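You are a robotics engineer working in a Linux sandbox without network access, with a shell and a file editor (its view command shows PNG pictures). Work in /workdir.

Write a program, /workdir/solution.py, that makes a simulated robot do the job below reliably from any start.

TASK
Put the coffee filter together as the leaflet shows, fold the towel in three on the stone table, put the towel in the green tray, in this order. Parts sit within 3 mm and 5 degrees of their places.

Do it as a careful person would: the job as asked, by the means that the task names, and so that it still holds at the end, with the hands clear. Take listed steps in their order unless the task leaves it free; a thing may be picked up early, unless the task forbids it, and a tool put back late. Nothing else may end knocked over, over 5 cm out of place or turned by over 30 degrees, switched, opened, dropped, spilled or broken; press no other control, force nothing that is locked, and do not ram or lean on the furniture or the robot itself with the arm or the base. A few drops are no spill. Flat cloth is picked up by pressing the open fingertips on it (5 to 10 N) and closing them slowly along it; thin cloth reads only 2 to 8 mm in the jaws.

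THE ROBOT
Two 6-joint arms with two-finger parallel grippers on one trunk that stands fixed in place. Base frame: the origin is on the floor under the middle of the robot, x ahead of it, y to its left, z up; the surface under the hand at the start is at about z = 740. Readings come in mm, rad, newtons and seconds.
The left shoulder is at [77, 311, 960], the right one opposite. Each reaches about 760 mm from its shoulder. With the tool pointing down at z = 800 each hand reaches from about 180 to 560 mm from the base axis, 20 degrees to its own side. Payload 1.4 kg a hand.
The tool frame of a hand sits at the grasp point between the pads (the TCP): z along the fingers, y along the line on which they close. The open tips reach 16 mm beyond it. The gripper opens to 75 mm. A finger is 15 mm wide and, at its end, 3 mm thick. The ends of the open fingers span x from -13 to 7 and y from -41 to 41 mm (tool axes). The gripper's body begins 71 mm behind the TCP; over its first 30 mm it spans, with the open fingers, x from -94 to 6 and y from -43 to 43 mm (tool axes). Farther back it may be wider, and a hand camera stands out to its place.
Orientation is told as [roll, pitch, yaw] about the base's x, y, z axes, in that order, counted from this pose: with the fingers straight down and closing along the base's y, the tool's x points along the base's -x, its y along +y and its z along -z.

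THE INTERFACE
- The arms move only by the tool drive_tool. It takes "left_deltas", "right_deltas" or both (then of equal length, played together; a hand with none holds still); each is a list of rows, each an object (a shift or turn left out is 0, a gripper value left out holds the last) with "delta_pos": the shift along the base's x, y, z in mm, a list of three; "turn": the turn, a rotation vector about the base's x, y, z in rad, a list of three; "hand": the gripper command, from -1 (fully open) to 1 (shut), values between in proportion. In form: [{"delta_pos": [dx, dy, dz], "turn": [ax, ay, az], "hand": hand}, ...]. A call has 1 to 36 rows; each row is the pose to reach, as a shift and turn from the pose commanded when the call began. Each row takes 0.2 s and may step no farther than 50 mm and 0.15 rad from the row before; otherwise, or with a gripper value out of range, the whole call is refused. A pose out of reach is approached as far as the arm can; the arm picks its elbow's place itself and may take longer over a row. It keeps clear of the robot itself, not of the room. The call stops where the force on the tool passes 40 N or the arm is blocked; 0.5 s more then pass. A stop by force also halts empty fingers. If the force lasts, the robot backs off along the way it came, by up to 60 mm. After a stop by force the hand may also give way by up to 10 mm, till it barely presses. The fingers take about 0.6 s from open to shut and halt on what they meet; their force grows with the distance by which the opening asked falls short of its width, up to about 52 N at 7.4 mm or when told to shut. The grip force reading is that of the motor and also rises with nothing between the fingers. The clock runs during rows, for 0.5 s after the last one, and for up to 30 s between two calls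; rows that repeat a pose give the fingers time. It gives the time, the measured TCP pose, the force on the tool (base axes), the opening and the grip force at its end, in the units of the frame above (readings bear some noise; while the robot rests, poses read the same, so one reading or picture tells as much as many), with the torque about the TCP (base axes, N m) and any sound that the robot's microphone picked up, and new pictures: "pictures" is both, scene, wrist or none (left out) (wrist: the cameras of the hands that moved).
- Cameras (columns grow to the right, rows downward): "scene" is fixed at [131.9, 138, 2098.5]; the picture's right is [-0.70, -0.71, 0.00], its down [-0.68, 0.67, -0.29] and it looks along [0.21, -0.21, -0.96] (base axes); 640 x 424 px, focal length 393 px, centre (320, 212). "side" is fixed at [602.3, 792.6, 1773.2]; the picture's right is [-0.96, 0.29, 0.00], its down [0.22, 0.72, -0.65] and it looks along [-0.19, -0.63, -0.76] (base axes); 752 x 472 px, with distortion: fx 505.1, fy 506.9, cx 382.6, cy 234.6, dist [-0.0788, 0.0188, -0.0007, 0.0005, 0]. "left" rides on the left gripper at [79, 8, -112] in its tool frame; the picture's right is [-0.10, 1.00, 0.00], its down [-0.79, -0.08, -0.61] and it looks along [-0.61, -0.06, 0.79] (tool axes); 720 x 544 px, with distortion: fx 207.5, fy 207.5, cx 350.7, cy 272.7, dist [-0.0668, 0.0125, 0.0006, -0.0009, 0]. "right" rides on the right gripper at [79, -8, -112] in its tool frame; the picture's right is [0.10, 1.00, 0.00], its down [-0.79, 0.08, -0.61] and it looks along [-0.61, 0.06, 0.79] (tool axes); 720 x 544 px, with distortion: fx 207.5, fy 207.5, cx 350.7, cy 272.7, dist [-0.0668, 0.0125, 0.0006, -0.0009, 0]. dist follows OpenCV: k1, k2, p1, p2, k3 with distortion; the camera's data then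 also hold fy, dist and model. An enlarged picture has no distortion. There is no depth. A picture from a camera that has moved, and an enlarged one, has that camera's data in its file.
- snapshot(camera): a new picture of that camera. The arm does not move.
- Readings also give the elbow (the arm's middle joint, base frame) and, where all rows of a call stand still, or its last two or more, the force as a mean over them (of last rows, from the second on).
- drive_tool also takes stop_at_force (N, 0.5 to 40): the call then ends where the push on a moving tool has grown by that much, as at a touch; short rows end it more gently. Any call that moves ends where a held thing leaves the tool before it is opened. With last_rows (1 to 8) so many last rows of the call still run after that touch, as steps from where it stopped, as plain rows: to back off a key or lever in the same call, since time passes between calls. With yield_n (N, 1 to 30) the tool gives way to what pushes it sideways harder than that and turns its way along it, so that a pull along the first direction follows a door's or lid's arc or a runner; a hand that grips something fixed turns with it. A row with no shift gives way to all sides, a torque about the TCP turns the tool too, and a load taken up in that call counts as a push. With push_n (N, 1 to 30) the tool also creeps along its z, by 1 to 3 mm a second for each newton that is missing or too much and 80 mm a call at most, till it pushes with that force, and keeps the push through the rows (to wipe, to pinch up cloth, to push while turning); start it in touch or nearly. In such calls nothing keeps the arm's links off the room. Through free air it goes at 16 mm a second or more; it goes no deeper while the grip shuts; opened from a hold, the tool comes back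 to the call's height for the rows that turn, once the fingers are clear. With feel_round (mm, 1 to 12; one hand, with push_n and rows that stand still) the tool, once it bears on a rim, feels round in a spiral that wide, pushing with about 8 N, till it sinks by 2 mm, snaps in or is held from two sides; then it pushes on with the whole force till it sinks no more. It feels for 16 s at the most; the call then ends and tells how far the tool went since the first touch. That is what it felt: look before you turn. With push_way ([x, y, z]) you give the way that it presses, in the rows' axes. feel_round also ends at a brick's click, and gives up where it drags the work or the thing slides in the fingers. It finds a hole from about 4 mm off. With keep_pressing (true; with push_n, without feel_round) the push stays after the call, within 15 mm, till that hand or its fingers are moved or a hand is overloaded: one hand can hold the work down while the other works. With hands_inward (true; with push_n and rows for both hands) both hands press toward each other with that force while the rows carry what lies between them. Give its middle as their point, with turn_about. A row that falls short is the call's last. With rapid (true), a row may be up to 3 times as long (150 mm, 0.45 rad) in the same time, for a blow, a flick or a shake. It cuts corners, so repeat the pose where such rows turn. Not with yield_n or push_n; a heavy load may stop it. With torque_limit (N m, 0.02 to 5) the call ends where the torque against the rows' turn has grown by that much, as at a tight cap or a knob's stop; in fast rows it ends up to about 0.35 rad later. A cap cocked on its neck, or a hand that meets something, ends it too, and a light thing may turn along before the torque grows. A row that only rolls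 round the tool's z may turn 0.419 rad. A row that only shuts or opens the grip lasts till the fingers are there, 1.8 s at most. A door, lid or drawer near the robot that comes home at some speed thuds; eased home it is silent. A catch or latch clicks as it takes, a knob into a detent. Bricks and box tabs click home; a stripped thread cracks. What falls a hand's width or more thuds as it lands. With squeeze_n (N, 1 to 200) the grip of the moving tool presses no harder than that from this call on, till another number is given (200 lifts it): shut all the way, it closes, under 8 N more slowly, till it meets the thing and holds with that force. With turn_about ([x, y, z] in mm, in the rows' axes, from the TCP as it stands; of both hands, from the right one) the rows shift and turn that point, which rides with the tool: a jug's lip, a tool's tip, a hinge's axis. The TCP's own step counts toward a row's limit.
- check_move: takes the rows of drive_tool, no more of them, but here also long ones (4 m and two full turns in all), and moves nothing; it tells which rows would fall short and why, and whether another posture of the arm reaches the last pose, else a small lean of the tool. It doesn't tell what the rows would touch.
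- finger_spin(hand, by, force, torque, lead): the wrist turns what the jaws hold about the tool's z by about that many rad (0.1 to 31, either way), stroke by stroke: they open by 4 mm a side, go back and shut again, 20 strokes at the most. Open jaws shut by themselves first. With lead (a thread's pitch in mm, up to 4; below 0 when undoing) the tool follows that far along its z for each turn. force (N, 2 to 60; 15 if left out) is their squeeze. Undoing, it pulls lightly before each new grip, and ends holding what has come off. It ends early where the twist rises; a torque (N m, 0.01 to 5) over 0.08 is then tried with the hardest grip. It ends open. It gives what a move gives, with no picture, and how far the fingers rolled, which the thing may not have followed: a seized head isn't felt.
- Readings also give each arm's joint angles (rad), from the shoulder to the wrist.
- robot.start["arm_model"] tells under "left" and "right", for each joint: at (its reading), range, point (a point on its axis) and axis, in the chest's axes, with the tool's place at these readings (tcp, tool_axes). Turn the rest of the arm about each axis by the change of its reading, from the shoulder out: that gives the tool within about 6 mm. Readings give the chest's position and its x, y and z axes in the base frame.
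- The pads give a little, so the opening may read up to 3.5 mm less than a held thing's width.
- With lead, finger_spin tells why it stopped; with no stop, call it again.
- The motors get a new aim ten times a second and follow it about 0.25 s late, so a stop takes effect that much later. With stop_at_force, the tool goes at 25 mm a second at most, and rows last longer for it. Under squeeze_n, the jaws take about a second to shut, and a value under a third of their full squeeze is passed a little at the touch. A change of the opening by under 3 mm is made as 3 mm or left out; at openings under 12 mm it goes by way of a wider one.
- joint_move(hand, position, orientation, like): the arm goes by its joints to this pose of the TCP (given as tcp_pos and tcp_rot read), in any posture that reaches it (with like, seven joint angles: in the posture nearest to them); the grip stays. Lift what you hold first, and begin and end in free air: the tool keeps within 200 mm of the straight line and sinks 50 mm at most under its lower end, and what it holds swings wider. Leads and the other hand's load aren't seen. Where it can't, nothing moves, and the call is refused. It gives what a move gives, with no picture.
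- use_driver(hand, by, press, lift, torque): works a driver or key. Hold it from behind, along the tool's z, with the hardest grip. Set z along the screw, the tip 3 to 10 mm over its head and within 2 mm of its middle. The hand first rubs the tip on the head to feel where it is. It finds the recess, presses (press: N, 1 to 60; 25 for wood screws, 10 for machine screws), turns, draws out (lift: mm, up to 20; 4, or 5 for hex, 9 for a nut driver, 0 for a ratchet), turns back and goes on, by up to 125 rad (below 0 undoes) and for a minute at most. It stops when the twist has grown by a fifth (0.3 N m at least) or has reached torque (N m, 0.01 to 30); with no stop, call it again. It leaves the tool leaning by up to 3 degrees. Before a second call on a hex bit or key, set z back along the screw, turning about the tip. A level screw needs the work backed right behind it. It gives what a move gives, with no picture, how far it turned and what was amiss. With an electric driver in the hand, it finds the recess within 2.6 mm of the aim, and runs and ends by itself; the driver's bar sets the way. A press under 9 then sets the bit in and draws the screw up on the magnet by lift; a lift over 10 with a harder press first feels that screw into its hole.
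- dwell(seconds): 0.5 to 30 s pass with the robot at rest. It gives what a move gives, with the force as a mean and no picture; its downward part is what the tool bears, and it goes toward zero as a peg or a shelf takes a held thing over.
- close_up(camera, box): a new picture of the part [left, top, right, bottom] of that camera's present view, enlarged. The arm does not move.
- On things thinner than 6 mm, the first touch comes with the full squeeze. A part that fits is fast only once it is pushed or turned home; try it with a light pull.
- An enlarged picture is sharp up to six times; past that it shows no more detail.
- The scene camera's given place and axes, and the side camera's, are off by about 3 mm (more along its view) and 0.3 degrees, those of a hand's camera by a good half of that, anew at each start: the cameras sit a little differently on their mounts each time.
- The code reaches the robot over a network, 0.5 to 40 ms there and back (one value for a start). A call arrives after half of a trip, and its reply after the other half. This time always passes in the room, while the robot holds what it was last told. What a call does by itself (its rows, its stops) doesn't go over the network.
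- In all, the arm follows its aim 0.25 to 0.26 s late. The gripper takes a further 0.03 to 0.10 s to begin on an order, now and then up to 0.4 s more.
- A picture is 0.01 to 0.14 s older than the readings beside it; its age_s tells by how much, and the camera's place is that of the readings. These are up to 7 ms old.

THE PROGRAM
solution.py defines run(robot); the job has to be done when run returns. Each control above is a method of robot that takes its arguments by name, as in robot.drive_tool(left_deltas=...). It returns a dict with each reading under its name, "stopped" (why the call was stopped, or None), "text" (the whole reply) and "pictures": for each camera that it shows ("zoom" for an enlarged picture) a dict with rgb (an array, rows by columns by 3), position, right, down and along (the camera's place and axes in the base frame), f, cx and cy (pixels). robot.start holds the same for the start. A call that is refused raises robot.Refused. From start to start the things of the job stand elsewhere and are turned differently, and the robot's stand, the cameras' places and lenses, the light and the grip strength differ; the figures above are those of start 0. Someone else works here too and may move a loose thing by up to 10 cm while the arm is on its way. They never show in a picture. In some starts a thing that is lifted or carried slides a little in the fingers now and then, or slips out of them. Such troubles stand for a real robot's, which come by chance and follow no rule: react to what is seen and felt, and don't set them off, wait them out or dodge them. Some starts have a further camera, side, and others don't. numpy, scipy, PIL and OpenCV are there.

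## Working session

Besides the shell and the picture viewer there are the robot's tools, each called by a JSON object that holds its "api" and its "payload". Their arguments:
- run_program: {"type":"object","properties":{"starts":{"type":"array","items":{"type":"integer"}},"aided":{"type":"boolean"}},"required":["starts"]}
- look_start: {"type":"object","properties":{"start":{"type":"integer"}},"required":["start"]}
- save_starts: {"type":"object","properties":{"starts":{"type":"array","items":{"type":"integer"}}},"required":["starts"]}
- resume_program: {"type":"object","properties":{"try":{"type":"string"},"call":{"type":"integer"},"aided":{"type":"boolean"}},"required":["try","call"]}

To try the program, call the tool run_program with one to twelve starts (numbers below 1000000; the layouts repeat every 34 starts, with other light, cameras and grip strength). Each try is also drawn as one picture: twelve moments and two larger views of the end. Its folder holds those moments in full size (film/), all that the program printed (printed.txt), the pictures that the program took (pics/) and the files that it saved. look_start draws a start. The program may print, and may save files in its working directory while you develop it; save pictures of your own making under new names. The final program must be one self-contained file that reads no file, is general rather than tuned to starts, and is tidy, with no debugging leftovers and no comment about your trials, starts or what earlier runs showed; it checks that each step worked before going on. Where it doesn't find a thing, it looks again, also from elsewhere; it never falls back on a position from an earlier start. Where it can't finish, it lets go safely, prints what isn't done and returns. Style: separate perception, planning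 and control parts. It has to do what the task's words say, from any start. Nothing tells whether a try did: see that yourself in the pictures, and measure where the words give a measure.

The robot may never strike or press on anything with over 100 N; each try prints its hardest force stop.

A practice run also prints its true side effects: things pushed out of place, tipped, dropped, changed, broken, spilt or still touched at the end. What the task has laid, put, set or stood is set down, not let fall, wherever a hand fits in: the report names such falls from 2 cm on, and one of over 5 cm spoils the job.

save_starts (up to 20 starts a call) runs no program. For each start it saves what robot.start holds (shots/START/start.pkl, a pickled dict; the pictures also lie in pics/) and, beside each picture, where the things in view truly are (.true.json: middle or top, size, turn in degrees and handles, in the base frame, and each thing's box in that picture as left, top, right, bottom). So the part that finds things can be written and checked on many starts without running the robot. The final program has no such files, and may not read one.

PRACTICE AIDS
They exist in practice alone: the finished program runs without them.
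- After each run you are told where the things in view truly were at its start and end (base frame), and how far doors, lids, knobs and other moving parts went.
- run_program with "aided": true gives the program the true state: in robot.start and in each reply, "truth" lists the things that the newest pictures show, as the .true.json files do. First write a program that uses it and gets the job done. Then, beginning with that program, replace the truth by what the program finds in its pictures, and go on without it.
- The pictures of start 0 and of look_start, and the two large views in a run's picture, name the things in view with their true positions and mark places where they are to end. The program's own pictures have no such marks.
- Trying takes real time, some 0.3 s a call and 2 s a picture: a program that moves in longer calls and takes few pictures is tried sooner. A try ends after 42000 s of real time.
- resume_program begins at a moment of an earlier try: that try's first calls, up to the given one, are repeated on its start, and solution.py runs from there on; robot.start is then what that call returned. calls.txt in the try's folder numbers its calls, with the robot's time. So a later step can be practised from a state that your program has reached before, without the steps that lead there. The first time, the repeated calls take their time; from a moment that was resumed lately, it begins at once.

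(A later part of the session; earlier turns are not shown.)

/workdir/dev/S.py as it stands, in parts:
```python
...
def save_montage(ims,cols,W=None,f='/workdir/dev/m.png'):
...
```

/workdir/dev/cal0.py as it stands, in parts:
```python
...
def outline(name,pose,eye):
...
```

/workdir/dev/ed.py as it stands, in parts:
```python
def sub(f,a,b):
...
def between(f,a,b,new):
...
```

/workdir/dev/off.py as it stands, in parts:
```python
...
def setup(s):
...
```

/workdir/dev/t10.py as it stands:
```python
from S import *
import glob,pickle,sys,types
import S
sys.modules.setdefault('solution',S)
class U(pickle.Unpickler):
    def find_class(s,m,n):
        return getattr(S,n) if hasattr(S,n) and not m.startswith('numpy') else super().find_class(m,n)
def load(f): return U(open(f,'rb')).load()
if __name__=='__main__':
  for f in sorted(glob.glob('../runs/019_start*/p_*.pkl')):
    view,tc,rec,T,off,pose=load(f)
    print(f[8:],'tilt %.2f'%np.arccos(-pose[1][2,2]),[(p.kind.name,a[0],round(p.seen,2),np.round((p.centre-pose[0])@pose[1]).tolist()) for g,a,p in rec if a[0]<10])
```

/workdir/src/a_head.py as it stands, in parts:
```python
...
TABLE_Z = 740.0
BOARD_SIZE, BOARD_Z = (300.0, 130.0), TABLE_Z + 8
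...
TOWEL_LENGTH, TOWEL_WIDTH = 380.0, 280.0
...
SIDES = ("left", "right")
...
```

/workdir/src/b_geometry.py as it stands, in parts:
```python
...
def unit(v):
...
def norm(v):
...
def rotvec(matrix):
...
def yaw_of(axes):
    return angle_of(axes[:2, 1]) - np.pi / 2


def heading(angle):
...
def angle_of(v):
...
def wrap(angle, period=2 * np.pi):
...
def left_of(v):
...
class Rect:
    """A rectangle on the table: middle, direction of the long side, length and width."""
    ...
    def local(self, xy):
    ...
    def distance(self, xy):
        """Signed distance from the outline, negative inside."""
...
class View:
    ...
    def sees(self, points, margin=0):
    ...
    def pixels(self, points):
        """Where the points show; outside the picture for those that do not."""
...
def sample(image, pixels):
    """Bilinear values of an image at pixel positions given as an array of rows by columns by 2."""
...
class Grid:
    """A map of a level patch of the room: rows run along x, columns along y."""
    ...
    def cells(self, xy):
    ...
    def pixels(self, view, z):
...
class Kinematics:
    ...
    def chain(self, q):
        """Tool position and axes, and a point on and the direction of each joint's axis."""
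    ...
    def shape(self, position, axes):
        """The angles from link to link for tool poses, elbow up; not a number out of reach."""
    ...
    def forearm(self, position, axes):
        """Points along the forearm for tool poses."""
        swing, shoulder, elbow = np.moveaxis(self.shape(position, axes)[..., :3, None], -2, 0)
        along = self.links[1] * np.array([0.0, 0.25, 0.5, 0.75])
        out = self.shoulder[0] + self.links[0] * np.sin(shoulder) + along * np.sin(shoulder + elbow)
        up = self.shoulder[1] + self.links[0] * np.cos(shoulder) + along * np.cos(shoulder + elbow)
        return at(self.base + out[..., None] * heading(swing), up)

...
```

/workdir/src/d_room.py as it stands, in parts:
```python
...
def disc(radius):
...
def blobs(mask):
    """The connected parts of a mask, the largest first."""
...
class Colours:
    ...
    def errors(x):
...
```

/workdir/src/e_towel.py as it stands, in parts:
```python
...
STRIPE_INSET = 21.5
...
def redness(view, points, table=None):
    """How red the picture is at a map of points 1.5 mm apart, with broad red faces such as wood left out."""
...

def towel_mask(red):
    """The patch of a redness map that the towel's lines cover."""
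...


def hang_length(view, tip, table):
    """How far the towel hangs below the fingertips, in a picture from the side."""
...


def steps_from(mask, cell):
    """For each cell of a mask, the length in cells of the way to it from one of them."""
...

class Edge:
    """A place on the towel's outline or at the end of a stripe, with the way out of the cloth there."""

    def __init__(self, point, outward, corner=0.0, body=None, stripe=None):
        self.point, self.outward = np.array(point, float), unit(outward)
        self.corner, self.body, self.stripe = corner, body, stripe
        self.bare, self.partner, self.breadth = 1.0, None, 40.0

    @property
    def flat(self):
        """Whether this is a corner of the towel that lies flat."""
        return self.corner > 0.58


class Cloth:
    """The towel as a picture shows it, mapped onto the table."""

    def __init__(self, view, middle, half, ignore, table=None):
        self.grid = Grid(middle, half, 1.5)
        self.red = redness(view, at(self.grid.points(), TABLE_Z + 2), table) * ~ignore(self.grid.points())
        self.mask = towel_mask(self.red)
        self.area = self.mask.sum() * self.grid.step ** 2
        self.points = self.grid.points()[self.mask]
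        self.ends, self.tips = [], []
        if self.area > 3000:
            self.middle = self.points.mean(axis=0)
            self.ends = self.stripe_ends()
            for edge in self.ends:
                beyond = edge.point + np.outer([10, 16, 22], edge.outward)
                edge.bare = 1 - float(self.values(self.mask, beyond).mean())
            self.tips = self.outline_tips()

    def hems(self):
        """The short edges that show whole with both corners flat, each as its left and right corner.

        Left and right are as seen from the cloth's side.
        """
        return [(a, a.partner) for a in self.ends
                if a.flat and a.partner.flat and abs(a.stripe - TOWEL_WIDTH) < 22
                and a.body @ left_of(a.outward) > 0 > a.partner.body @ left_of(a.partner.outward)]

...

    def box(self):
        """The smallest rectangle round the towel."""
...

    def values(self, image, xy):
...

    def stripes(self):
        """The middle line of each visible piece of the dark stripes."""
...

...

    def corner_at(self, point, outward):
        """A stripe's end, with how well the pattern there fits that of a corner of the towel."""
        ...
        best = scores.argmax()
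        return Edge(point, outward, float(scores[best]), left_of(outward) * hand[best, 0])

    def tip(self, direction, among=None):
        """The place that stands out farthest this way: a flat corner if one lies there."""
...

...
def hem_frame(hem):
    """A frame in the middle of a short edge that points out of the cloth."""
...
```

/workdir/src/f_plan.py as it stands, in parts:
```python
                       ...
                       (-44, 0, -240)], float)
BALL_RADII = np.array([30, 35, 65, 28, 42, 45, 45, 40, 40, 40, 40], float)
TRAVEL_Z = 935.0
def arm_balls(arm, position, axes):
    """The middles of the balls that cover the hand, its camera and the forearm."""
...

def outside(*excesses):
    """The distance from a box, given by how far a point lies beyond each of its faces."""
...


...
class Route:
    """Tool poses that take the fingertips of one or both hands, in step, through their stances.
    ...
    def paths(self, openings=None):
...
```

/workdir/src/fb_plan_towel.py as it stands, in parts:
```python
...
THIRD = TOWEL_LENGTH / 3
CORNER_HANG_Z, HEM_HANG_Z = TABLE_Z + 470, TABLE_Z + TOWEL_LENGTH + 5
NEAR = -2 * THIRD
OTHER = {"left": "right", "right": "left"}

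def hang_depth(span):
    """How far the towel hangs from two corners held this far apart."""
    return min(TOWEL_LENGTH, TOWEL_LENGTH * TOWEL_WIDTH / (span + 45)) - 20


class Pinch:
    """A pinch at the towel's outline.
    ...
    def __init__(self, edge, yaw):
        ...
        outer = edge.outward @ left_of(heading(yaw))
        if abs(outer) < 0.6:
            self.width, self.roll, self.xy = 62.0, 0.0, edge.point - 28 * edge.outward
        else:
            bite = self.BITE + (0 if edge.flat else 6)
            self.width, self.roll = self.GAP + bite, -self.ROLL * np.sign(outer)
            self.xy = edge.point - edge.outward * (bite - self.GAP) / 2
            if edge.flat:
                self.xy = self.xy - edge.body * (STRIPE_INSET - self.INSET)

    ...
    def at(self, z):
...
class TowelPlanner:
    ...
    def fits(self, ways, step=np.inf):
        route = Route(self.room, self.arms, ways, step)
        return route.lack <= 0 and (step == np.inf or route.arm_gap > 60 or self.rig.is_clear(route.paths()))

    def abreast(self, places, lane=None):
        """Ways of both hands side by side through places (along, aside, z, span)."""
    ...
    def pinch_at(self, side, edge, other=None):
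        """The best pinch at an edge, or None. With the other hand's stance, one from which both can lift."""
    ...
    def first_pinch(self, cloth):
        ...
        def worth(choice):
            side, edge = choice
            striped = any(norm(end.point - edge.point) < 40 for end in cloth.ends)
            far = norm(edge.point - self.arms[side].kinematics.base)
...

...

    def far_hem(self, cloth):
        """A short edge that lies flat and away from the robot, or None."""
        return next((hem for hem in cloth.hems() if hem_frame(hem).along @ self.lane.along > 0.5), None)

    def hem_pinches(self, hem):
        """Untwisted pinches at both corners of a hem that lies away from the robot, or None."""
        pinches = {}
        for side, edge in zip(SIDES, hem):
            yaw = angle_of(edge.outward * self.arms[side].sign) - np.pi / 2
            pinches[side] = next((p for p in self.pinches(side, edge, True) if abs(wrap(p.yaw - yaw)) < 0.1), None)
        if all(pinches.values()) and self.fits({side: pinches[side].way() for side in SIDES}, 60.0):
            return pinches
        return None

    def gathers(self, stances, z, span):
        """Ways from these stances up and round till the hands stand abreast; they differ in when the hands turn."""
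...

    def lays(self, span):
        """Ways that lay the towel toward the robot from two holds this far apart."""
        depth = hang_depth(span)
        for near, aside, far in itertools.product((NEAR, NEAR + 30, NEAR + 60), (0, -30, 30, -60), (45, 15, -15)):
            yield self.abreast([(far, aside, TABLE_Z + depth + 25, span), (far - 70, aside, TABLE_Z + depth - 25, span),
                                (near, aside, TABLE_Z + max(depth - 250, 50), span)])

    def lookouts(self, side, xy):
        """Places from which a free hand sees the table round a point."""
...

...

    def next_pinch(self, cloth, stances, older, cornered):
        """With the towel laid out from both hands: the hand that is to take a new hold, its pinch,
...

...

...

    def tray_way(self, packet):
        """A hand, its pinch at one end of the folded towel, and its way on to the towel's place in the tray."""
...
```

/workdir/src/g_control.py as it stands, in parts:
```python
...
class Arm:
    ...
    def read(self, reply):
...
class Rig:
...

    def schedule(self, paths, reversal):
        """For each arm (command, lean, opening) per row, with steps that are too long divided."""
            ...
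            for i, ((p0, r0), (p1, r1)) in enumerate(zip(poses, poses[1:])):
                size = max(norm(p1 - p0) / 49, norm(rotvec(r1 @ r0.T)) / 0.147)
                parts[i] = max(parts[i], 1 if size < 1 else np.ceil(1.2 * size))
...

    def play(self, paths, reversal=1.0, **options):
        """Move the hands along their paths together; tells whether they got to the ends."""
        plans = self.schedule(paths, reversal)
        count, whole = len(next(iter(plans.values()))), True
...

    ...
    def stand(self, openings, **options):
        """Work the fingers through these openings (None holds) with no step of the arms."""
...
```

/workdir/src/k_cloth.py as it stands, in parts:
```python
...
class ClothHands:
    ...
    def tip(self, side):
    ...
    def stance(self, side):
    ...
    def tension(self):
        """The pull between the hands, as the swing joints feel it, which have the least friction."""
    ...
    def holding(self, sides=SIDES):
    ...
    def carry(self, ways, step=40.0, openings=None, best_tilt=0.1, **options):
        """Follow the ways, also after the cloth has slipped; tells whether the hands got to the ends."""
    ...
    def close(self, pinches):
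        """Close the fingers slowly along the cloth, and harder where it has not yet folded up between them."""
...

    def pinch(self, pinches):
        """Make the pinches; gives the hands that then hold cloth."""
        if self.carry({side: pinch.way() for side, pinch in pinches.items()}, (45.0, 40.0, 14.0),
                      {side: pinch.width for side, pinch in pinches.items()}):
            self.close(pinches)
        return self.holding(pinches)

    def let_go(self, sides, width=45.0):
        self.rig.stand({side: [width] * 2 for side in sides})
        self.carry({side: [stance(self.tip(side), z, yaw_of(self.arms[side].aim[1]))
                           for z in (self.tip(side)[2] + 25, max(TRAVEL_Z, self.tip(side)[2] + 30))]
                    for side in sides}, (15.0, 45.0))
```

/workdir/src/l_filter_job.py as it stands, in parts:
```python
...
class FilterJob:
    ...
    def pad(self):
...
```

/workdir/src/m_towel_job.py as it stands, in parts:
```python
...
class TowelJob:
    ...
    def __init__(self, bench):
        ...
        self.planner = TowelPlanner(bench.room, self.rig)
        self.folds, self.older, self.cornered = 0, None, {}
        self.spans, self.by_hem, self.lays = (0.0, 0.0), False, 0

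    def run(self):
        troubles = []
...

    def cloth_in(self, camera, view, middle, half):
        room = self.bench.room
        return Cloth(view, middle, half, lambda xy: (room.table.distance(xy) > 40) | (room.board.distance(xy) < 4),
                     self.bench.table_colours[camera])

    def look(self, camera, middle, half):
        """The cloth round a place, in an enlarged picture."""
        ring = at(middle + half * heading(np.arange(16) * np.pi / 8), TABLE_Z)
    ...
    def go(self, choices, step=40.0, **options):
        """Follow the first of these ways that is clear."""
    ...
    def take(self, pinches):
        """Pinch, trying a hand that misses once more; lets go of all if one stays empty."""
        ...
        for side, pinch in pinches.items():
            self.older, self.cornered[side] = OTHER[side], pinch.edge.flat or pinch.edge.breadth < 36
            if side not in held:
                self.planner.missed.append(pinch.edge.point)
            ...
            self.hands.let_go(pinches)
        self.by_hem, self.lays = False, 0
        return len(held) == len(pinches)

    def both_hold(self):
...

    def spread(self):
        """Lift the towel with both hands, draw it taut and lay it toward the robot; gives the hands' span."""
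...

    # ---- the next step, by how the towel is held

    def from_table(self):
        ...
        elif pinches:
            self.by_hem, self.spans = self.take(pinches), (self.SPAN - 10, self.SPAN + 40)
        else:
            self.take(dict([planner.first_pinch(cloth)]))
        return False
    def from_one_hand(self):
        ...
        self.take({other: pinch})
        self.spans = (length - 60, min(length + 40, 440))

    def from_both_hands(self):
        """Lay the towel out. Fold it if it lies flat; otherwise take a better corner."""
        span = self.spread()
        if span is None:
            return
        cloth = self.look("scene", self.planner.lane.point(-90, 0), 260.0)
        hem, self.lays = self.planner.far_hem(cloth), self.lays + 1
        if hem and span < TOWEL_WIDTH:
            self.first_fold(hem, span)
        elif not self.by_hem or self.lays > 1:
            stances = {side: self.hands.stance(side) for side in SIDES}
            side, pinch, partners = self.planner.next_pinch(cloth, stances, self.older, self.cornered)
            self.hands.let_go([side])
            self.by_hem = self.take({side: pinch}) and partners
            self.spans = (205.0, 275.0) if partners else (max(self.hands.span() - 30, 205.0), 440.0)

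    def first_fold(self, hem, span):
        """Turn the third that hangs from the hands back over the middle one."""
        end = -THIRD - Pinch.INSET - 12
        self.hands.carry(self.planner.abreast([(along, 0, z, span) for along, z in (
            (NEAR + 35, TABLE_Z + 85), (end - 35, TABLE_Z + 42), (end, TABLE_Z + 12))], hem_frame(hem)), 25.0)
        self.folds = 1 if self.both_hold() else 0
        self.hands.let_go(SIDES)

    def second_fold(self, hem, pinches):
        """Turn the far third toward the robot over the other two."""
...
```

View /workdir/dev/m.png

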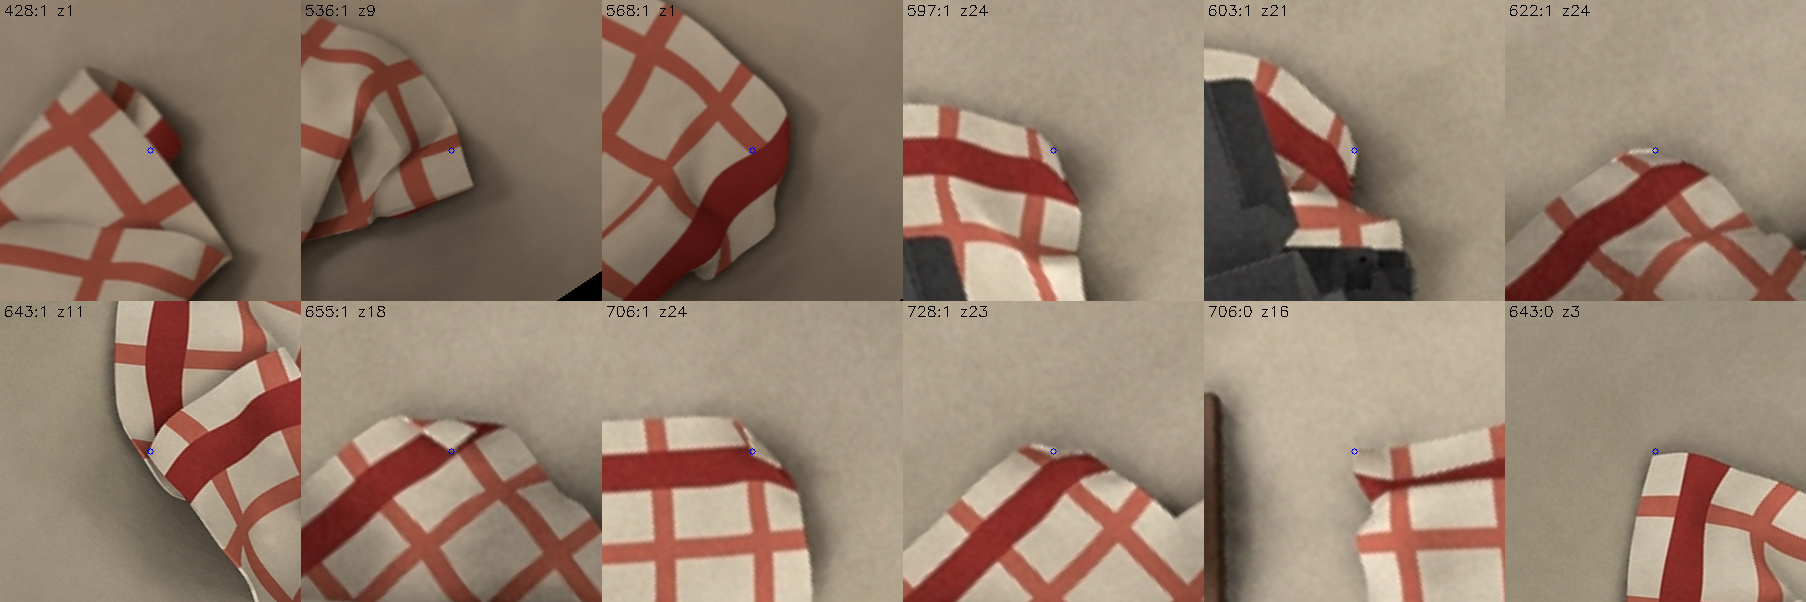

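```bash
cd /workdir; grep -E '^#(41[1-7]|52[0-2]|73[0-3]) ' runs/027_start17/log.txt | cut -c1-420; echo; grep -E '^#(29[0-6]) ' runs/027_start3/log.txt | cut -c1-300; cd dev; cat > t22.py <<'E'
from t10 import *
J=load('../runs/027_start3/trouble_295.pkl'); P=J.planner; H=J.hands
print(J.spans,{h:H.stance(h) for h in SIDES},P.lane.middle,P.lane.angle,{h:P.lane.local(H.tip(h)) for h in SIDES},J.bench.posts)
span,most=J.spans; z=TABLE_Z+hang_depth(span)+30
for w in list(P.gathers({h:H.stance(h) for h in SIDES},z,max(span-30,min(span,215))))[:9]:
    r=Route(P.room,P.arms,w,40.); r2=Route(P.room,P.arms,w,np.inf); print(round(r.lack,1),round(r.arm_gap),round(r2.lack,1),round(r2.arm_gap))
E
python3 t22.py
```

```text
#412 t=526/1212 r[2] [265.1, -256.5, 808.5] F[2.1, 1.4, -0.5] op 45.2 
#413 t=527/1216 r[5] [269.0, -259.6, 945.8] F[0.2, 0.3, -1.2] op 45.2 
#414 t=530/1224 r[17] [417.7, -128.4, 890.6] F[0.9, -1.3, 0.6] op 62.4  right hand out of reach, approached as far as the arm can: row 12 (row 12: the arm would meet the other arm; short by 13.0 mm and 0.0 rad)
#415 t=532/1231 r[2] [421.4, -127.0, 890.3] F[-1.8, -1.1, -0.6] op 44.2 
#416 t=533/1233 r[3] [421.4, -126.9, 890.3] F[-2.4, -0.4, 0.4] op 44.2  right hand out of reach, approached as far as the arm can: row 1 (row 1: the arm would meet the other arm; short by 21.0 mm and 0.017 rad)
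#417 t=534/1236 r[9] [421.8, -127.6, 889.9] F[-1.6, -0.5, 0.7] op 62.4  right hand out of reach, approached as far as the arm can: row 1 (row 1: the arm would meet the other arm; short by 30.0 mm and 0.017 rad)
#520 t=727/2018 r[2] [269.6, -257.9, 805.8] F[1.2, 0.2, -0.1] op 45.2 
#521 t=729/2023 r[6] [273.3, -260.3, 944.5] F[0.3, 0.0, -0.9] op 45.2 
#522 t=731/2031 r[14] [298.0, -127.8, 948.5] F[-2.3, -0.6, -1.5] op 48.1  right hand out of reach, approached as far as the arm can: row 7 (row 7: the arm would meet the other arm; short by 4.0 mm and 0.017 rad)
#730 t=1093/3346 r[2] [267.8, -319.7, 802.2] F[1.8, 0.2, -0.3] op 44.7 
#731 t=1095/3351 r[5] [272.4, -326.3, 943.7] F[-0.5, 0.2, -1.2] op 44.7 
#732 t=1099/3364 r[23] [375.0, -51.6, 945.3] F[-3.1, -3.0, -2.5] op 47.8  right hand out of reach, approached as far as the arm can: row 17 (row 17: the arm would meet the other arm; short by 33.0 mm and 0.017 rad)
#733 t=1100/3367 r[2] [374.7, -51.7, 945.3] F[-3.2, -3.9, -0.2] op 44.7 

#291 t=318/677 r[2] [307.8, -213.4, 809.0] F[-1.1, 0.3, -0.1] op 44.8 
#292 t=320/681 r[6] [309.5, -214.5, 948.6] F[0.8, -0.1, -1.4] op 44.8 
#293 t=325/693 r[22] [423.3, 1.3, 771.7] F[-0.3, -0.7, 2.3] op 47.9 
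#294 t=326/695 r[1] [432.6, 4.3, 768.4] F[-5.0, -4.5, 0.7] op 47.9 
#295 t=330/710 r[10] [430.7, 5.0, 758.2] F[-5.0, -3.3, 9.4] op 2.5 {'push_n': 7.0, 'push_way': [0, 0, -1], 'squeeze_n': 15.0}
#296 t=334/722 l[2] [292.7, 186.9, 806.2] F[0.4, -1.0, 0.6] op 45.0 r[2] [430.9, 5.4, 760.5] F[0.2, 0.8, 0.2] op 45.0 
(205.0, 440.0) {'left': array([303.47, 176.1 , 787.  ,   0.01,   0.  ]), 'right': array([432.68,  -1.24, 738.26,  -4.67,   0.  ])} [562.56 -20.54] 0.009564219503388482 {'left': array([-257.2 ,  199.12]), 'right': array([-129.69,   20.54])} [(np.float64(471.5517725530743), np.float64(266.9649807631949), np.float64(27.442519434481195), np.float64(884.7415907379064))]
103.0 -16 103.0 29
103.0 22 103.0 24
103.0 -23 103.0 35
103.0 -16 103.0 29
103.0 22 103.0 24
103.0 -23 103.0 35
103.0 -16 103.0 29
103.0 22 103.0 24
103.0 -23 103.0 35
```

```bash
cd /workdir/dev; cat > t22.py <<'E'
from t10 import *
J=load('../runs/027_start17/trouble_733.pkl'); P=J.planner; H=J.hands
for h in SIDES: print(h,H.stance(h),J.rig.arms[h].read_pose[0],np.degrees(J.rig.arms[h].errors.values[:6]),J.rig.arms[h].joints)
for mode in ('pose','read_pose'):
    l,r=(arm_balls(J.rig.arms[h],*getattr(J.rig.arms[h],mode)) for h in SIDES)
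    g=np.linalg.norm(l[:,None]-r[None],axis=-1)-BALL_RADII-BALL_RADII[:,None]; i,j=np.unravel_index(np.nanargmin(g),g.shape); print(mode,g[i,j],i,j,l[i],r[j])
E
python3 t22.py; grep -n "check_move" ../runs/027_start17/log.txt | cut -c1-200 | sed -n '1,200p' | awk -F'#' '{print $2}' | cut -c1-150 | tail -12; grep -E "^#?(41[0-4]|72[89]|73[0-2])[ .:]" ../runs/027_start17/calls.txt | cut -c1-120
```

```text
left [266.86 105.37 792.61   0.     0.  ] [263.8 105.3 810.7] [ 0.91  0.08  0.56 -0.51  1.65  2.42] [0.7  0.3  2.18 0.57 1.63 0.67]
right [375.85 -53.31 930.6   -4.49   0.  ] [374.7 -51.7 945.3] [ 0.61  1.19 -1.87  2.79  2.3  -4.57] [ 0.7   0.58  1.19  1.34  1.43 -1.  ]
pose 49.98272897879929 6 2 [ 278.34  102.3  1051.6 ] [ 376.27  -23.69 1063.05]
read_pose 51.05016398910101 6 2 [ 283.66  106.5  1053.89] [ 376.99  -24.38 1063.66]
410 524.2 s close_up
411 524.4 s check_move
412 525.6 s drive_tool
413 527.1 s drive_tool
414 530.1 s drive_tool
728 1091.7 s close_up
729 1092.0 s check_move
730 1093.3 s drive_tool
731 1094.9 s drive_tool
732 1098.9 s drive_tool
```

```bash
cd /workdir; ls runs/014_start*/ runs/022_start*/ | head -30; grep -l check_move dev/e*.py; cd dev; python3 -c "
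from off import *
T,rig,B,sc=setup(0); k=rig.arms['left'].kinematics; print(k.wrist,k.links,k.shoulder)"; grep -n "pickle.dump" e*.py | head
```

```text
runs/014_start4/:
calls.txt
chk.pkl
film
film.png
log.txt
pics
printed.txt
solution.py

runs/022_start17/:
calls.txt
film
film.png
log.txt
pics
printed.txt
probe.pkl
solution.py
dev/e15.py
dev/e4.py
dev/e9.py
[ -44.03    0.04 -166.37] [263.98 252.24  73.96] [ 20.03 960.1 ]
e11.py:4:        pickle.dump(STIFF,open('stiff.pkl','wb'))
e12.py:22:    pickle.dump(out,open('hyst.pkl','wb'))
e15.py:8:    pickle.dump(D,open('probe.pkl','wb'))
e16.py:3:    pickle.dump((v,C,{s:J.rig.arms[s].pose for s in SIDES},J.bench.table_colours[h],J.bench.slabs),open('air_%03d.pkl'%spy.n,'wb'))
e2.py:21:    pickle.dump(log,open('log.pkl','wb'))
e4.py:18:    pickle.dump(dict(log=log,scene=sc,truth=T,model=robot.start['arm_model']),open('log.pkl','wb'))
e5.py:3:    mis,scene,shots=B.calibrate(); pickle.dump((scene,shots,spy.truth),open('cal.pkl','wb'))
e9.py:17:    pickle.dump(out,open('chk.pkl','wb'))
```

```bash
cd /workdir/dev; cat e9.py; python3 -c "
import pickle,collections
D=pickle.load(open('../runs/014_start4/chk.pkl','rb')); print(len(D)); print(D[0]); print(collections.Counter([('other arm' in d[-1]) for d in D]))" | cut -c1-900
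```

```text
def run(robot):
    spy=Spy(robot); rig=Rig(spy); rng=np.random.default_rng(start_no()); out=[]; B=Bench(rig)
    B.park()
    for k in range(700):
        c=np.array([rng.uniform(200,560),rng.uniform(-160,160)]); d=rng.uniform(110,330); n=heading(np.pi/2+rng.uniform(-1,1)); z=rng.choice([742,742,800,900,1050,1150])
        rows={}; Q={}
        for h,a in rig.arms.items():
            tip=at(c+a.sign*n*d/2,z); yaw=rng.uniform(-1.6,1.6)*rng.choice([.4,1])-a.sign*.3; t=a.least_tilt(tip,yaw,FINGERTIP)
            if t>1.3: break
            R=attitude(0,-t,yaw); Q[h]=a.joints_for(tip-R@FINGERTIP,R); R1=attitude(0,-t,yaw)
            try: mid=a.joints_for(at(np.array([max(tip[0],300),tip[1]+a.sign*120]),max(z,950)),R)
            except Failure: break
            rows[h+'_deltas']=rig.rows(a,[mid,Q[h]],[50,50])
        if len(rows)<2: continue
        try: out.append((Q,robot.check_move(**rows)['text']))
        except Exception as e: print(e)
    pickle.dump(out,open('chk.pkl','wb'))
590
({'left': array([ 0.24975305,  1.18791012,  0.72450661,  0.61535334,  1.30554908,
       -0.3631683 ]), 'right': array([ 0.56324877,  0.77163054,  1.41455153,  0.95483054,  1.57140209,
       -0.70293996])}, 'every row is in reach')
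Counter({False: 506, True: 84})
```

```bash
cd /workdir/dev; cat > t23.py <<'E'
from off import *
import re
T,rig,B,sc=setup(4); D=pickle.load(open('../runs/014_start4/chk.pkl','rb'))
D=[(Q,'other arm' in t) for Q,t in D if t.startswith('every') or ('other arm' in t and 'row 1' not in t)]
y=np.array([b for _,b in D]); print(len(y),y.sum())
P={h:[rig.arms[h].kinematics.chain(Q[h]) for Q,_ in D] for h in SIDES}
def balls(h,out,up):
    a=rig.arms[h]; p=np.array([c[0] for c in P[h]]); R=np.array([c[1] for c in P[h]]); b=arm_balls(a,p,R); w=p+R@a.kinematics.wrist
    ax=np.array([c[3][4] for c in P[h]]); ax=ax*np.sign(np.sum(ax[:,:2]*(w[:,:2]-a.kinematics.base),1)+300*ax[:,2])[:,None]
    return np.concatenate([b,(w+out*ax-up*R[:,:,2])[:,None]],1)
for out,up,r in [(0,0,1)]+list(itertools.product((40,55,70),(0,20),(30,38,46))):
    Rr=np.r_[BALL_RADII,r]; l,rr=balls('left',out,up),balls('right',out,up)
    g=np.nanmin(np.linalg.norm(l[:,:,None]-rr[:,None],axis=-1)-Rr-Rr[:,None],axis=(1,2))
    print(out,up,r,'worst blocked',np.sort(g[y])[-4:].round(),'free below worst',(g[~y]<g[y].max()).sum(),'free<17',(g[~y]<17).sum())
E
python3 t23.py
```

```text
540 84
0 0 1 worst blocked [21. 22. 27. 36.] free below worst 115 free<17 61
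40 0 30 worst blocked [21. 22. 27. 36.] free below worst 115 free<17 61
40 0 38 worst blocked [12. 21. 27. 36.] free below worst 116 free<17 63
40 0 46 worst blocked [ 0.  5. 27. 32.] free below worst 113 free<17 67
40 20 30 worst blocked [21. 22. 27. 36.] free below worst 115 free<17 61
40 20 38 worst blocked [12. 21. 27. 36.] free below worst 115 free<17 63
40 20 46 worst blocked [ 1.  5. 27. 36.] free below worst 122 free<17 67
55 0 30 worst blocked [10. 17. 27. 36.] free below worst 119 free<17 66
55 0 38 worst blocked [ 0.  1. 23. 31.] free below worst 114 free<17 78
55 0 46 worst blocked [-9. -7. 15. 23.] free below worst 115 free<17 93
55 20 30 worst blocked [10. 16. 27. 36.] free below worst 116 free<17 63
55 20 38 worst blocked [ 0.  1. 27. 36.] free below worst 123 free<17 73
55 20 46 worst blocked [-5. -4. 27. 32.] free below worst 125 free<17 89
70 0 30 worst blocked [-4. -4. 20. 31.] free below worst 117 free<17 79
70 0 38 worst blocked [-10.  -4.  12.  23.] free below worst 118 free<17 95
70 0 46 worst blocked [-18. -10.   4.  15.] free below worst 116 free<17 122
70 20 30 worst blocked [-1.  1. 27. 36.] free below worst 127 free<17 75
70 20 38 worst blocked [-5. -5. 27. 32.] free below worst 130 free<17 88
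70 20 46 worst blocked [-13.  -5.  19.  24.] free below worst 128 free<17 110
```

```bash
cd /workdir/dev
python3 - <<'E'
from ed import *
sub('b_geometry.py','return angle_of(axes[:2, 1]) - np.pi / 2','return wrap(angle_of(axes[:2, 1]) - np.pi / 2)')
sub('b_geometry.py','''        """Points along the forearm for tool poses."""''','''        """For tool poses, points along the forearm and in the motor that stands out from the wrist."""''')
sub('b_geometry.py','''        return at(self.base + out[..., None] * heading(swing), up)''','''        pivot = np.cross(axes[..., 2], at(left_of(heading(swing[..., 0])), 0))
        motor = position + axes @ self.wrist + 65 * pivot / np.linalg.norm(pivot, axis=-1, keepdims=True)
        return np.concatenate([at(self.base + out[..., None] * heading(swing), up), motor[..., None, :]], axis=-2)''')
sub('f_plan.py','40, 40, 40, 40], float)','40, 40, 40, 40, 42], float)')
sub('g_control.py','''    def schedule(self, paths, reversal):''','''    def schedule(self, paths, reversal, stride):''')
sub('g_control.py','''size = max(norm(p1 - p0) / 49, norm(rotvec(r1 @ r0.T)) / 0.147)''','''size = max(norm(p1 - p0) / 49, norm(rotvec(r1 @ r0.T)) / 0.147) / stride''')
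sub('g_control.py','''plans = self.schedule(paths, reversal)''','''plans = self.schedule(paths, reversal, 3 if options.get("rapid") else 1)''')

between('e_towel.py','class Edge:','    def box(self):','''class Edge:
    """A place on the towel's outline, with the way out of the cloth there.

    breadth tells how blunt the outline is. At the end of a stripe, corner tells how well the pattern fits
    that of a flat corner, and body is the way from the short edge into the cloth.
    """

    def __init__(self, point, outward, breadth=55.0, corner=None, body=None):
        self.point, self.outward, self.breadth = np.array(point, float), unit(outward), breadth
        self.striped, self.corner, self.body = corner is not None, corner or 0.0, body

    @property
    def flat(self):
        return self.corner > 0.58


class Stripe:
    """A visible piece of a dark stripe: its middle line, and its ends where they lie on the outline."""

    def __init__(self, line, ends):
        self.ends, self.middle = ends, line.mean(axis=0)
        self.direction = np.linalg.svd(line - self.middle, full_matrices=False)[2][0]
        self.length = float(np.ptp(line @ self.direction))
        self.bend = float(np.percentile(abs((line - self.middle) @ left_of(self.direction)), 90))


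class Hem:
    """A short edge that shows whole: a frame in its middle that points out of the cloth, and its corners."""

    def __init__(self, stripe, cloth):
        outward = left_of(stripe.direction) * np.sign(left_of(stripe.direction) @ (stripe.middle - cloth.middle))
        frame = Rect(stripe.middle + STRIPE_INSET * outward, angle_of(outward), 0, 0)
        along, across = frame.local(cloth.points).T
        sides = np.r_[across[abs(along + 72) < 30], 0]
        self.frame = Rect(frame.point(0, (sides.max() + sides.min()) / 2), frame.angle, 0, np.ptp(sides))
        self.stripe, self.overhang = stripe, float(along.max())
        self.corners = {side: Edge(end.point, sign * frame.across, corner=end.corner, body=-outward) for side, sign, end
                        in zip(SIDES, (1, -1), sorted(stripe.ends, key=lambda end: -end.point @ frame.across))}


class Cloth:
    """The towel as a picture shows it, mapped onto the table.

    ignore and hidden tell for points on the table where the towel cannot lie, and where it cannot be seen.
    """

    def __init__(self, view, middle, half, table, ignore, hidden):
        self.grid = Grid(middle, half, 1.5)
        points = self.grid.points()
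        self.red = redness(view, at(points, TABLE_Z + 2), table) * ~ignore(points)
        self.hidden = hidden(points) | ~view.sees(at(points, TABLE_Z), 3)
        self.mask = towel_mask(self.red, self.hidden)
        self.points, self.area = points[self.mask], self.mask.sum() * self.grid.step ** 2
        self.stripes, self.corners, self.tips, self.hems = [], [], [], []
        if self.area > 3000:
            self.middle = self.points.mean(axis=0)
            self.stripes = [self.stripe_along(line) for line in self.dark_lines()]
            self.corners = [end for stripe in self.stripes for end in stripe.ends if end.flat or end.breadth < 60]
            self.hems = [Hem(stripe, self) for stripe in self.stripes
                         if len(stripe.ends) == 2 and stripe.length > 180 and stripe.bend < 16]
            self.tips = self.outline_tips()

    def has_first_fold(self, hem):
        return True

    def is_folded(self):
        return True

''')
between('e_towel.py','    def stripes(self):','    def corner_at(self','''    def dark_lines(self):
        """The middle line of each visible piece of the dark stripes."""
        dark = cv2.morphologyEx((self.mask & (self.red > 0.76)).astype(np.uint8), cv2.MORPH_OPEN, disc(1))
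        for piece in blobs(dark):
            window = ndimage.find_objects(piece.astype(int))[0]
            mask, xy = piece[window].astype(np.uint8), self.grid.points()[window]
            if mask.sum() * self.grid.step ** 2 < 220:
                break
            steps = steps_from(mask, tuple(np.argwhere(mask)[0]))
            steps = steps_from(mask, np.unravel_index(steps.argmax(), steps.shape)) // 4
            line = np.array([xy[(steps == k) & (mask > 0)].mean(axis=0) for k in range(int(steps.max()) + 1)])
            if len(line) >= 6:
                yield line[2:-2]
            else:
                middle = xy[mask > 0].mean(axis=0)
                yield middle + np.outer([-1, 1], np.linalg.svd(xy[mask > 0] - middle, full_matrices=False)[2][0])

    def stripe_along(self, line):
        points, ends = [line], []
        for path in (line, line[::-1]):
            outward = unit(path[0] - path[min(8, len(path) - 1)])
            ray = path[0] + np.outer(np.arange(0, 30, 0.5), outward)
            points.append(ray[[np.argmax(self.values(self.red, ray) < 0.55)]])
            beyond = points[-1] + np.outer([12, 18, 24], outward)
            if self.values(self.mask | self.hidden, beyond).mean() < 0.5:
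                ends.append(self.corner_at(points[-1][0], outward))
        return Stripe(np.concatenate(points), ends)

    def near(self, point):
        """The cloth round a point, and how broad it is there."""
        points = self.points[np.linalg.norm(self.points - point, axis=1) < 45]
        return points, len(points) * self.grid.step ** 2 / 45

''')
sub('e_towel.py','return Edge(point, outward, float(scores[best]), left_of(outward) * hand[best, 0])','return Edge(point, outward, max(self.near(point)[1], 40), float(scores[best]), left_of(outward) * hand[best, 0])')
between('e_towel.py','    def tip(self, direction',None,'''    def tip(self, direction):
        """The place that stands out farthest this way: a flat corner if one lies there."""
        point = self.points[np.argmax(self.points @ direction)]
        corners = [edge for edge in self.corners if edge.flat and norm(edge.point - point) < 42]
        if corners:
            return max(corners, key=lambda edge: edge.corner)
        points, breadth = self.near(point)
        return Edge(point, point - points.mean(axis=0), breadth)

    def outline_tips(self):
        """The places that stand out farthest, all round, as far as they are in plain view."""
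        tips = []
        for tip in map(self.tip, heading(np.arange(16) * np.pi / 8)):
            in_view = tip.flat or not self.values(self.hidden, tip.point + 15 * heading(np.arange(8) * np.pi / 4)).any()
            if in_view and all(norm(tip.point - other.point) > 35 for other in tips):
                tips.append(tip)
        return tips
''')
between('e_towel.py','def towel_mask(red):','def hang_length','''def towel_mask(red, hidden=False):
    """The patch of a redness map that the towel's lines cover; hidden parts may join its pieces."""
    lines = cv2.morphologyEx((red > 0.3).astype(np.uint8), cv2.MORPH_OPEN, np.ones((2, 2), np.uint8))
    closed = cv2.morphologyEx(np.pad(lines, 25), cv2.MORPH_CLOSE, disc(19))[25:-25, 25:-25] > 0
    pieces = [blob & closed for blob in blobs(closed | hidden)] + [closed & False]
    return ndimage.binary_fill_holes(max(pieces, key=lambda piece: red[piece].sum()))


''')
sub('f_plan.py','def outside(*excesses):','''def behind_arms(arms, eye, xy):
    """Which points on the table the arms hide from an eye."""
    rays = at(xy, TABLE_Z) - eye
    rays /= np.linalg.norm(rays, axis=-1, keepdims=True)
    hidden = np.zeros(rays.shape[:-1], bool)
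    for arm in arms:
        for ball, radius in zip(arm_balls(arm, *arm.pose) - eye, BALL_RADII):
            hidden |= rays @ ball > np.sqrt(ball @ ball - radius ** 2)
    return hidden


def outside(*excesses):''')

# planner
sub('fb_plan_towel.py','''        if abs(outer) < 0.6:
            self.width, self.roll, self.xy = 62.0, 0.0, edge.point - 28 * edge.outward
        else:
            bite = self.BITE + (0 if edge.flat else 6)
            self.width, self.roll = self.GAP + bite, -self.ROLL * np.sign(outer)
            self.xy = edge.point - edge.outward * (bite - self.GAP) / 2
            if edge.flat:
''','''        if abs(outer) < 0.6:
            self.width, self.roll, self.xy = 62.0, 0.0, edge.point - 28 * edge.outward
        else:
            bite = self.BITE + (0 if edge.flat else 6)
            self.width, self.roll = self.GAP + bite, -self.ROLL * np.sign(outer)
            self.xy = edge.point - edge.outward * (bite - self.GAP) / 2
            if edge.flat:
''')
sub('fb_plan_towel.py','route.arm_gap > 60 or','route.arm_gap > 100 or')
sub('fb_plan_towel.py','striped = any(norm(end.point - edge.point) < 40 for end in cloth.ends)','striped = any(norm(corner.point - edge.point) < 40 for corner in cloth.corners)')
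between('fb_plan_towel.py','    def far_hem(self','    def gathers(self','''    def far_hem(self, cloth):
        """A short edge that shows whole and lies away from the robot, or None."""
        return next((hem for hem in cloth.hems if hem.frame.along @ self.lane.along > 0.5 and hem.overhang < 40), None)

    def hem_pinches(self, hem):
        """Untwisted pinches at both corners of a hem that lies away from the robot, or None."""
        pinches = {side: next((pinch for pinch in self.pinches(side, edge, True)
                               if abs(wrap(pinch.yaw - hem.frame.angle)) < 0.1), None)
                   for side, edge in hem.corners.items()}
        if all(pinches.values()) and self.fits({side: pinches[side].way() for side in SIDES}, 60.0):
            return pinches
        return None

''')
between('fb_plan_towel.py','    def next_pinch(self','    def tray_way(self','''    def next_pinch(self, cloth, stances, older):
        """With the towel laid out from both hands: the hand that is to take a new corner and its pinch, or None.

        Best is the corner that shares a short edge with the one in the other hand.
        """
        def worth(choice):
            side, edge = choice
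            way = stances[OTHER[side]][:2] - edge.point
            partners = unit(way) @ edge.outward < -0.85 and abs(norm(way) - TOWEL_WIDTH + 50) < 70
            return 3 * partners + edge.corner + 0.4 * (side == older) + norm(way) / 400

        choices = [(side, edge) for side in SIDES for edge in cloth.corners
                   if min(norm(edge.point - hold[:2]) for hold in stances.values()) > 100]
        for side, edge in sorted(choices, key=worth, reverse=True):
            pinch = self.pinch_at(side, edge, stances[OTHER[side]])
            if pinch:
                return side, pinch
        return None

''')

# hands
between('k_cloth.py','    def pinch(self, pinches):',None,'''    def pinch(self, pinches):
        """Make the pinches; gives the hands that then hold cloth."""
        if not self.carry({side: pinch.way() for side, pinch in pinches.items()}, (45.0, 40.0, 14.0),
                          {side: pinch.width for side, pinch in pinches.items()}):
            self.rig.stand({side: [45.0] for side in pinches})
            return []
        self.close(pinches)
        return self.holding(pinches)

    def let_go(self, sides, width=45.0):
        """Open the fingers and draw them up."""
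        self.rig.stand({side: [width] * 2 for side in sides})
        ways = {side: [self.hands_up(side, z) for z in (self.tip(side)[2] + 25, TRAVEL_Z)] for side in sides}
        self.rig.play(Route(self.bench.room, self.arms, ways, (15.0, 45.0)).paths())
'''.replace('self.hands_up','self.raised'))

# job
between('m_towel_job.py','        self.folds, self.older, self.cornered','    def run(self):','''        self.folds, self.older, self.lays = 0, None, 0
        self.span, self.off_middle = NARROW, 0.0

''')
between('m_towel_job.py','    def cloth_in(self','    def look(self','''    def cloth_in(self, camera, view, middle, half):
        room, arms = self.bench.room, [arm for side, arm in self.rig.arms.items() if side != camera]
        return Cloth(view, middle, half, self.bench.table_colours[camera],
                     lambda xy: (room.table.distance(xy) > 40) | (room.board.distance(xy) < 4),
                     lambda xy: behind_arms(arms, view.position, xy))

''')
sub('m_towel_job.py','''            self.older, self.cornered[side] = OTHER[side], pinch.edge.flat or pinch.edge.breadth < 36
''','''            self.older = OTHER[side]
''')
sub('m_towel_job.py','''        self.by_hem, self.lays = False, 0
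''','''        self.span, self.off_middle, self.lays = NARROW, 0.0, 0
''')
between('m_towel_job.py','    def spread(self):','    # ---- the next step','''    def stretch(self):
        """Lift the towel with both hands and draw it taut; tells whether both still hold it."""
        planner, hands = self.planner, self.hands
        z = TABLE_Z + hang_depth(self.span) + 25
        self.go(planner.gathers({side: hands.stance(side) for side in SIDES}, z, max(self.span - 20, NARROW)))
        along, aside = planner.lane.local(hands.tip("left") / 2 + hands.tip("right") / 2)
        for span in np.arange(self.span, 460, 24):
            way = planner.abreast([(along, aside, z, span)])
            if not self.both_hold() or not planner.fits(way):
                break
            hands.carry(way)
            if hands.tension() > 3.2:
                break
        self.span = hands.span() - 5
        return self.both_hold()

    def lay(self):
        self.go(itertools.chain(self.planner.lays(self.span), self.planner.lays(max(self.span - 50, NARROW))))
        self.lays += 1
        return self.both_hold()

''')
sub('m_towel_job.py','''            self.by_hem, self.spans = self.take(pinches), (self.SPAN - 10, self.SPAN + 40)
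''','''            self.take(pinches)
            self.off_middle = np.mean([hem.frame.local(pinch.xy)[1] for pinch in pinches.values()])
''')
sub('m_towel_job.py','''        self.spans = (length - 60, min(length + 40, 440))
''','''        self.span = length - 60 if keep else NARROW
''')
between('m_towel_job.py','    def from_both_hands(self):','    def second_fold(self','''    def from_both_hands(self):
        """Lay the towel out. Fold it if its far edge shows; otherwise take a better corner."""
        if not (self.stretch() and self.lay()):
            return
        cloth = self.look("scene", self.planner.lane.point(-90, 0), 260.0)
        hem = self.planner.far_hem(cloth)
        if hem and self.span < TOWEL_WIDTH:
            self.first_fold(hem)
        elif self.span > TOWEL_WIDTH or self.lays > 1:
            choice = self.planner.next_pinch(cloth, {side: self.hands.stance(side) for side in SIDES}, self.older)
            self.hands.let_go([choice[0] if choice else self.older])
            if choice:
                self.take(dict([choice]))

    def first_fold(self, hem):
        """Turn the third that hangs from the hands back over the middle one."""
        end = -THIRD - Pinch.INSET - 12
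        self.hands.carry(self.planner.abreast([(along, self.off_middle, z, self.span) for along, z in (
            (NEAR + 35, TABLE_Z + 85), (end - 35, TABLE_Z + 42), (end, TABLE_Z + 12))], hem.frame), 25.0)
        self.folds = 1 if self.both_hold() else 0
        self.hands.let_go(SIDES)

''')
sub('m_towel_job.py','hem_frame(hem))','hem.frame)')
sub('fb_plan_towel.py','NEAR = -2 * THIRD\n','NEAR, NARROW = -2 * THIRD, 205.0\n')
sub('fb_plan_towel.py','(span + 45)) - 20','(span + 45))')
between('fb_plan_towel.py','    def lays(self','    def lookouts(','''    def lays(self, span):
        """Ways that lay the towel toward the robot from two holds this far apart."""
        depth = hang_depth(span)
        for near, aside, far in itertools.product((NEAR, NEAR + 30, NEAR + 60), (0, -30, 30, -60), (130, 90, 45, 0)):
            yield self.abreast([(far, aside, TABLE_Z + depth + 20, span),
                                (near, aside, TABLE_Z + max(depth - 270, 50), span)])

''')
E
cat > vis.py <<'E'
def draw_cloth(c,view,tag='',size=None):
    im=np.clip(sample(view.rgb,c.grid.pixels(view,742))*1.4,0,255).astype(np.uint8); n=c.grid.count
    for m,col in ((c.hidden,(120,120,255)),(c.mask,(0,255,255))): cv2.drawContours(im,cv2.findContours(m.astype(np.uint8),cv2.RETR_LIST,cv2.CHAIN_APPROX_NONE)[0],-1,col,1)
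    im=im[::-1,::-1].copy()
    P=lambda p:tuple(int(round(n-1-a)) for a in c.grid.cells(p))
    for e in c.tips: cv2.line(im,P(e.point),P(e.point+e.outward*12),(0,0,255),2)
    for s in c.stripes:
      for e in s.ends:
        col=(0,255,0) if e in c.corners else (255,255,0); cv2.line(im,P(e.point),P(e.point+e.outward*15),col,2)
        cv2.putText(im,'%d b%d'%(e.corner*100,e.breadth),P(e.point+e.outward*25+[0,30]),0,.42,col,1)
    for h in c.hems: cv2.line(im,P(h.frame.point(0,-h.frame.width/2)),P(h.frame.point(0,h.frame.width/2)),(255,0,255),1)
    cv2.putText(im,'%s A%.2f'%(tag,c.area/380/280),(4,18),0,.6,(255,255,255),2)
    return im,P
E
cat > t24.py <<'E'
from t10 import *
exec(open('vis.py').read())
ims=[]
for n in map(int,sys.argv[2:]):
    v,t,slabs,off,org,cnt,tc,lane,tag=load('../runs/%s/look_%03d.pkl'%(sys.argv[1],n)); half=(cnt-1)*.75
    b=Rect(slabs['board'][:2],slabs['board'][2],*BOARD_SIZE)
    c=Cloth(v,org+half,half,tc,lambda xy:b.distance(xy)<4,lambda xy:xy[...,0]<-1e9); ims.append(cv2.resize(draw_cloth(c,v,str(n))[0],(360,360)))
    print(n,[(int(s.length),int(s.bend),len(s.ends)) for s in c.stripes],[(int(h.frame.width),int(h.overhang)) for h in c.hems])
save_montage(ims,5)
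E
python3 t24.py 027_start17 354 410 597 603 622 655 671 706 712 728; python3 t19.py 0 17
```

```text
354 [(106, 1, 1)] []
410 [(62, 0, 0), (54, 0, 1)] []
597 [(218, 3, 2)] [(253, 2)]
603 [(119, 1, 2), (43, 0, 2)] []
622 [(101, 1, 1)] []
655 [(95, 0, 1), (38, 0, 2)] []
671 [] []
706 [(197, 1, 1)] []
712 [(209, 1, 1)] []
728 [(193, 9, 2)] [(282, 3)]
0 [511. -70.] -0.04 401 [351. -64.] [326. 220.] [395.  24.] [ 266. -230.] right [ 494.88 -436.72 1049.     -1.45    0.  ] [ 239. -468.] 0.1s
17 [ 525. -110.] 0.0 410 [365. -51.] [245. 208.] [405. -20.] [ 287. -280.] right [ 526.   -465.   1049.     -1.57    0.25] [ 268. -465.] 0.1s
```

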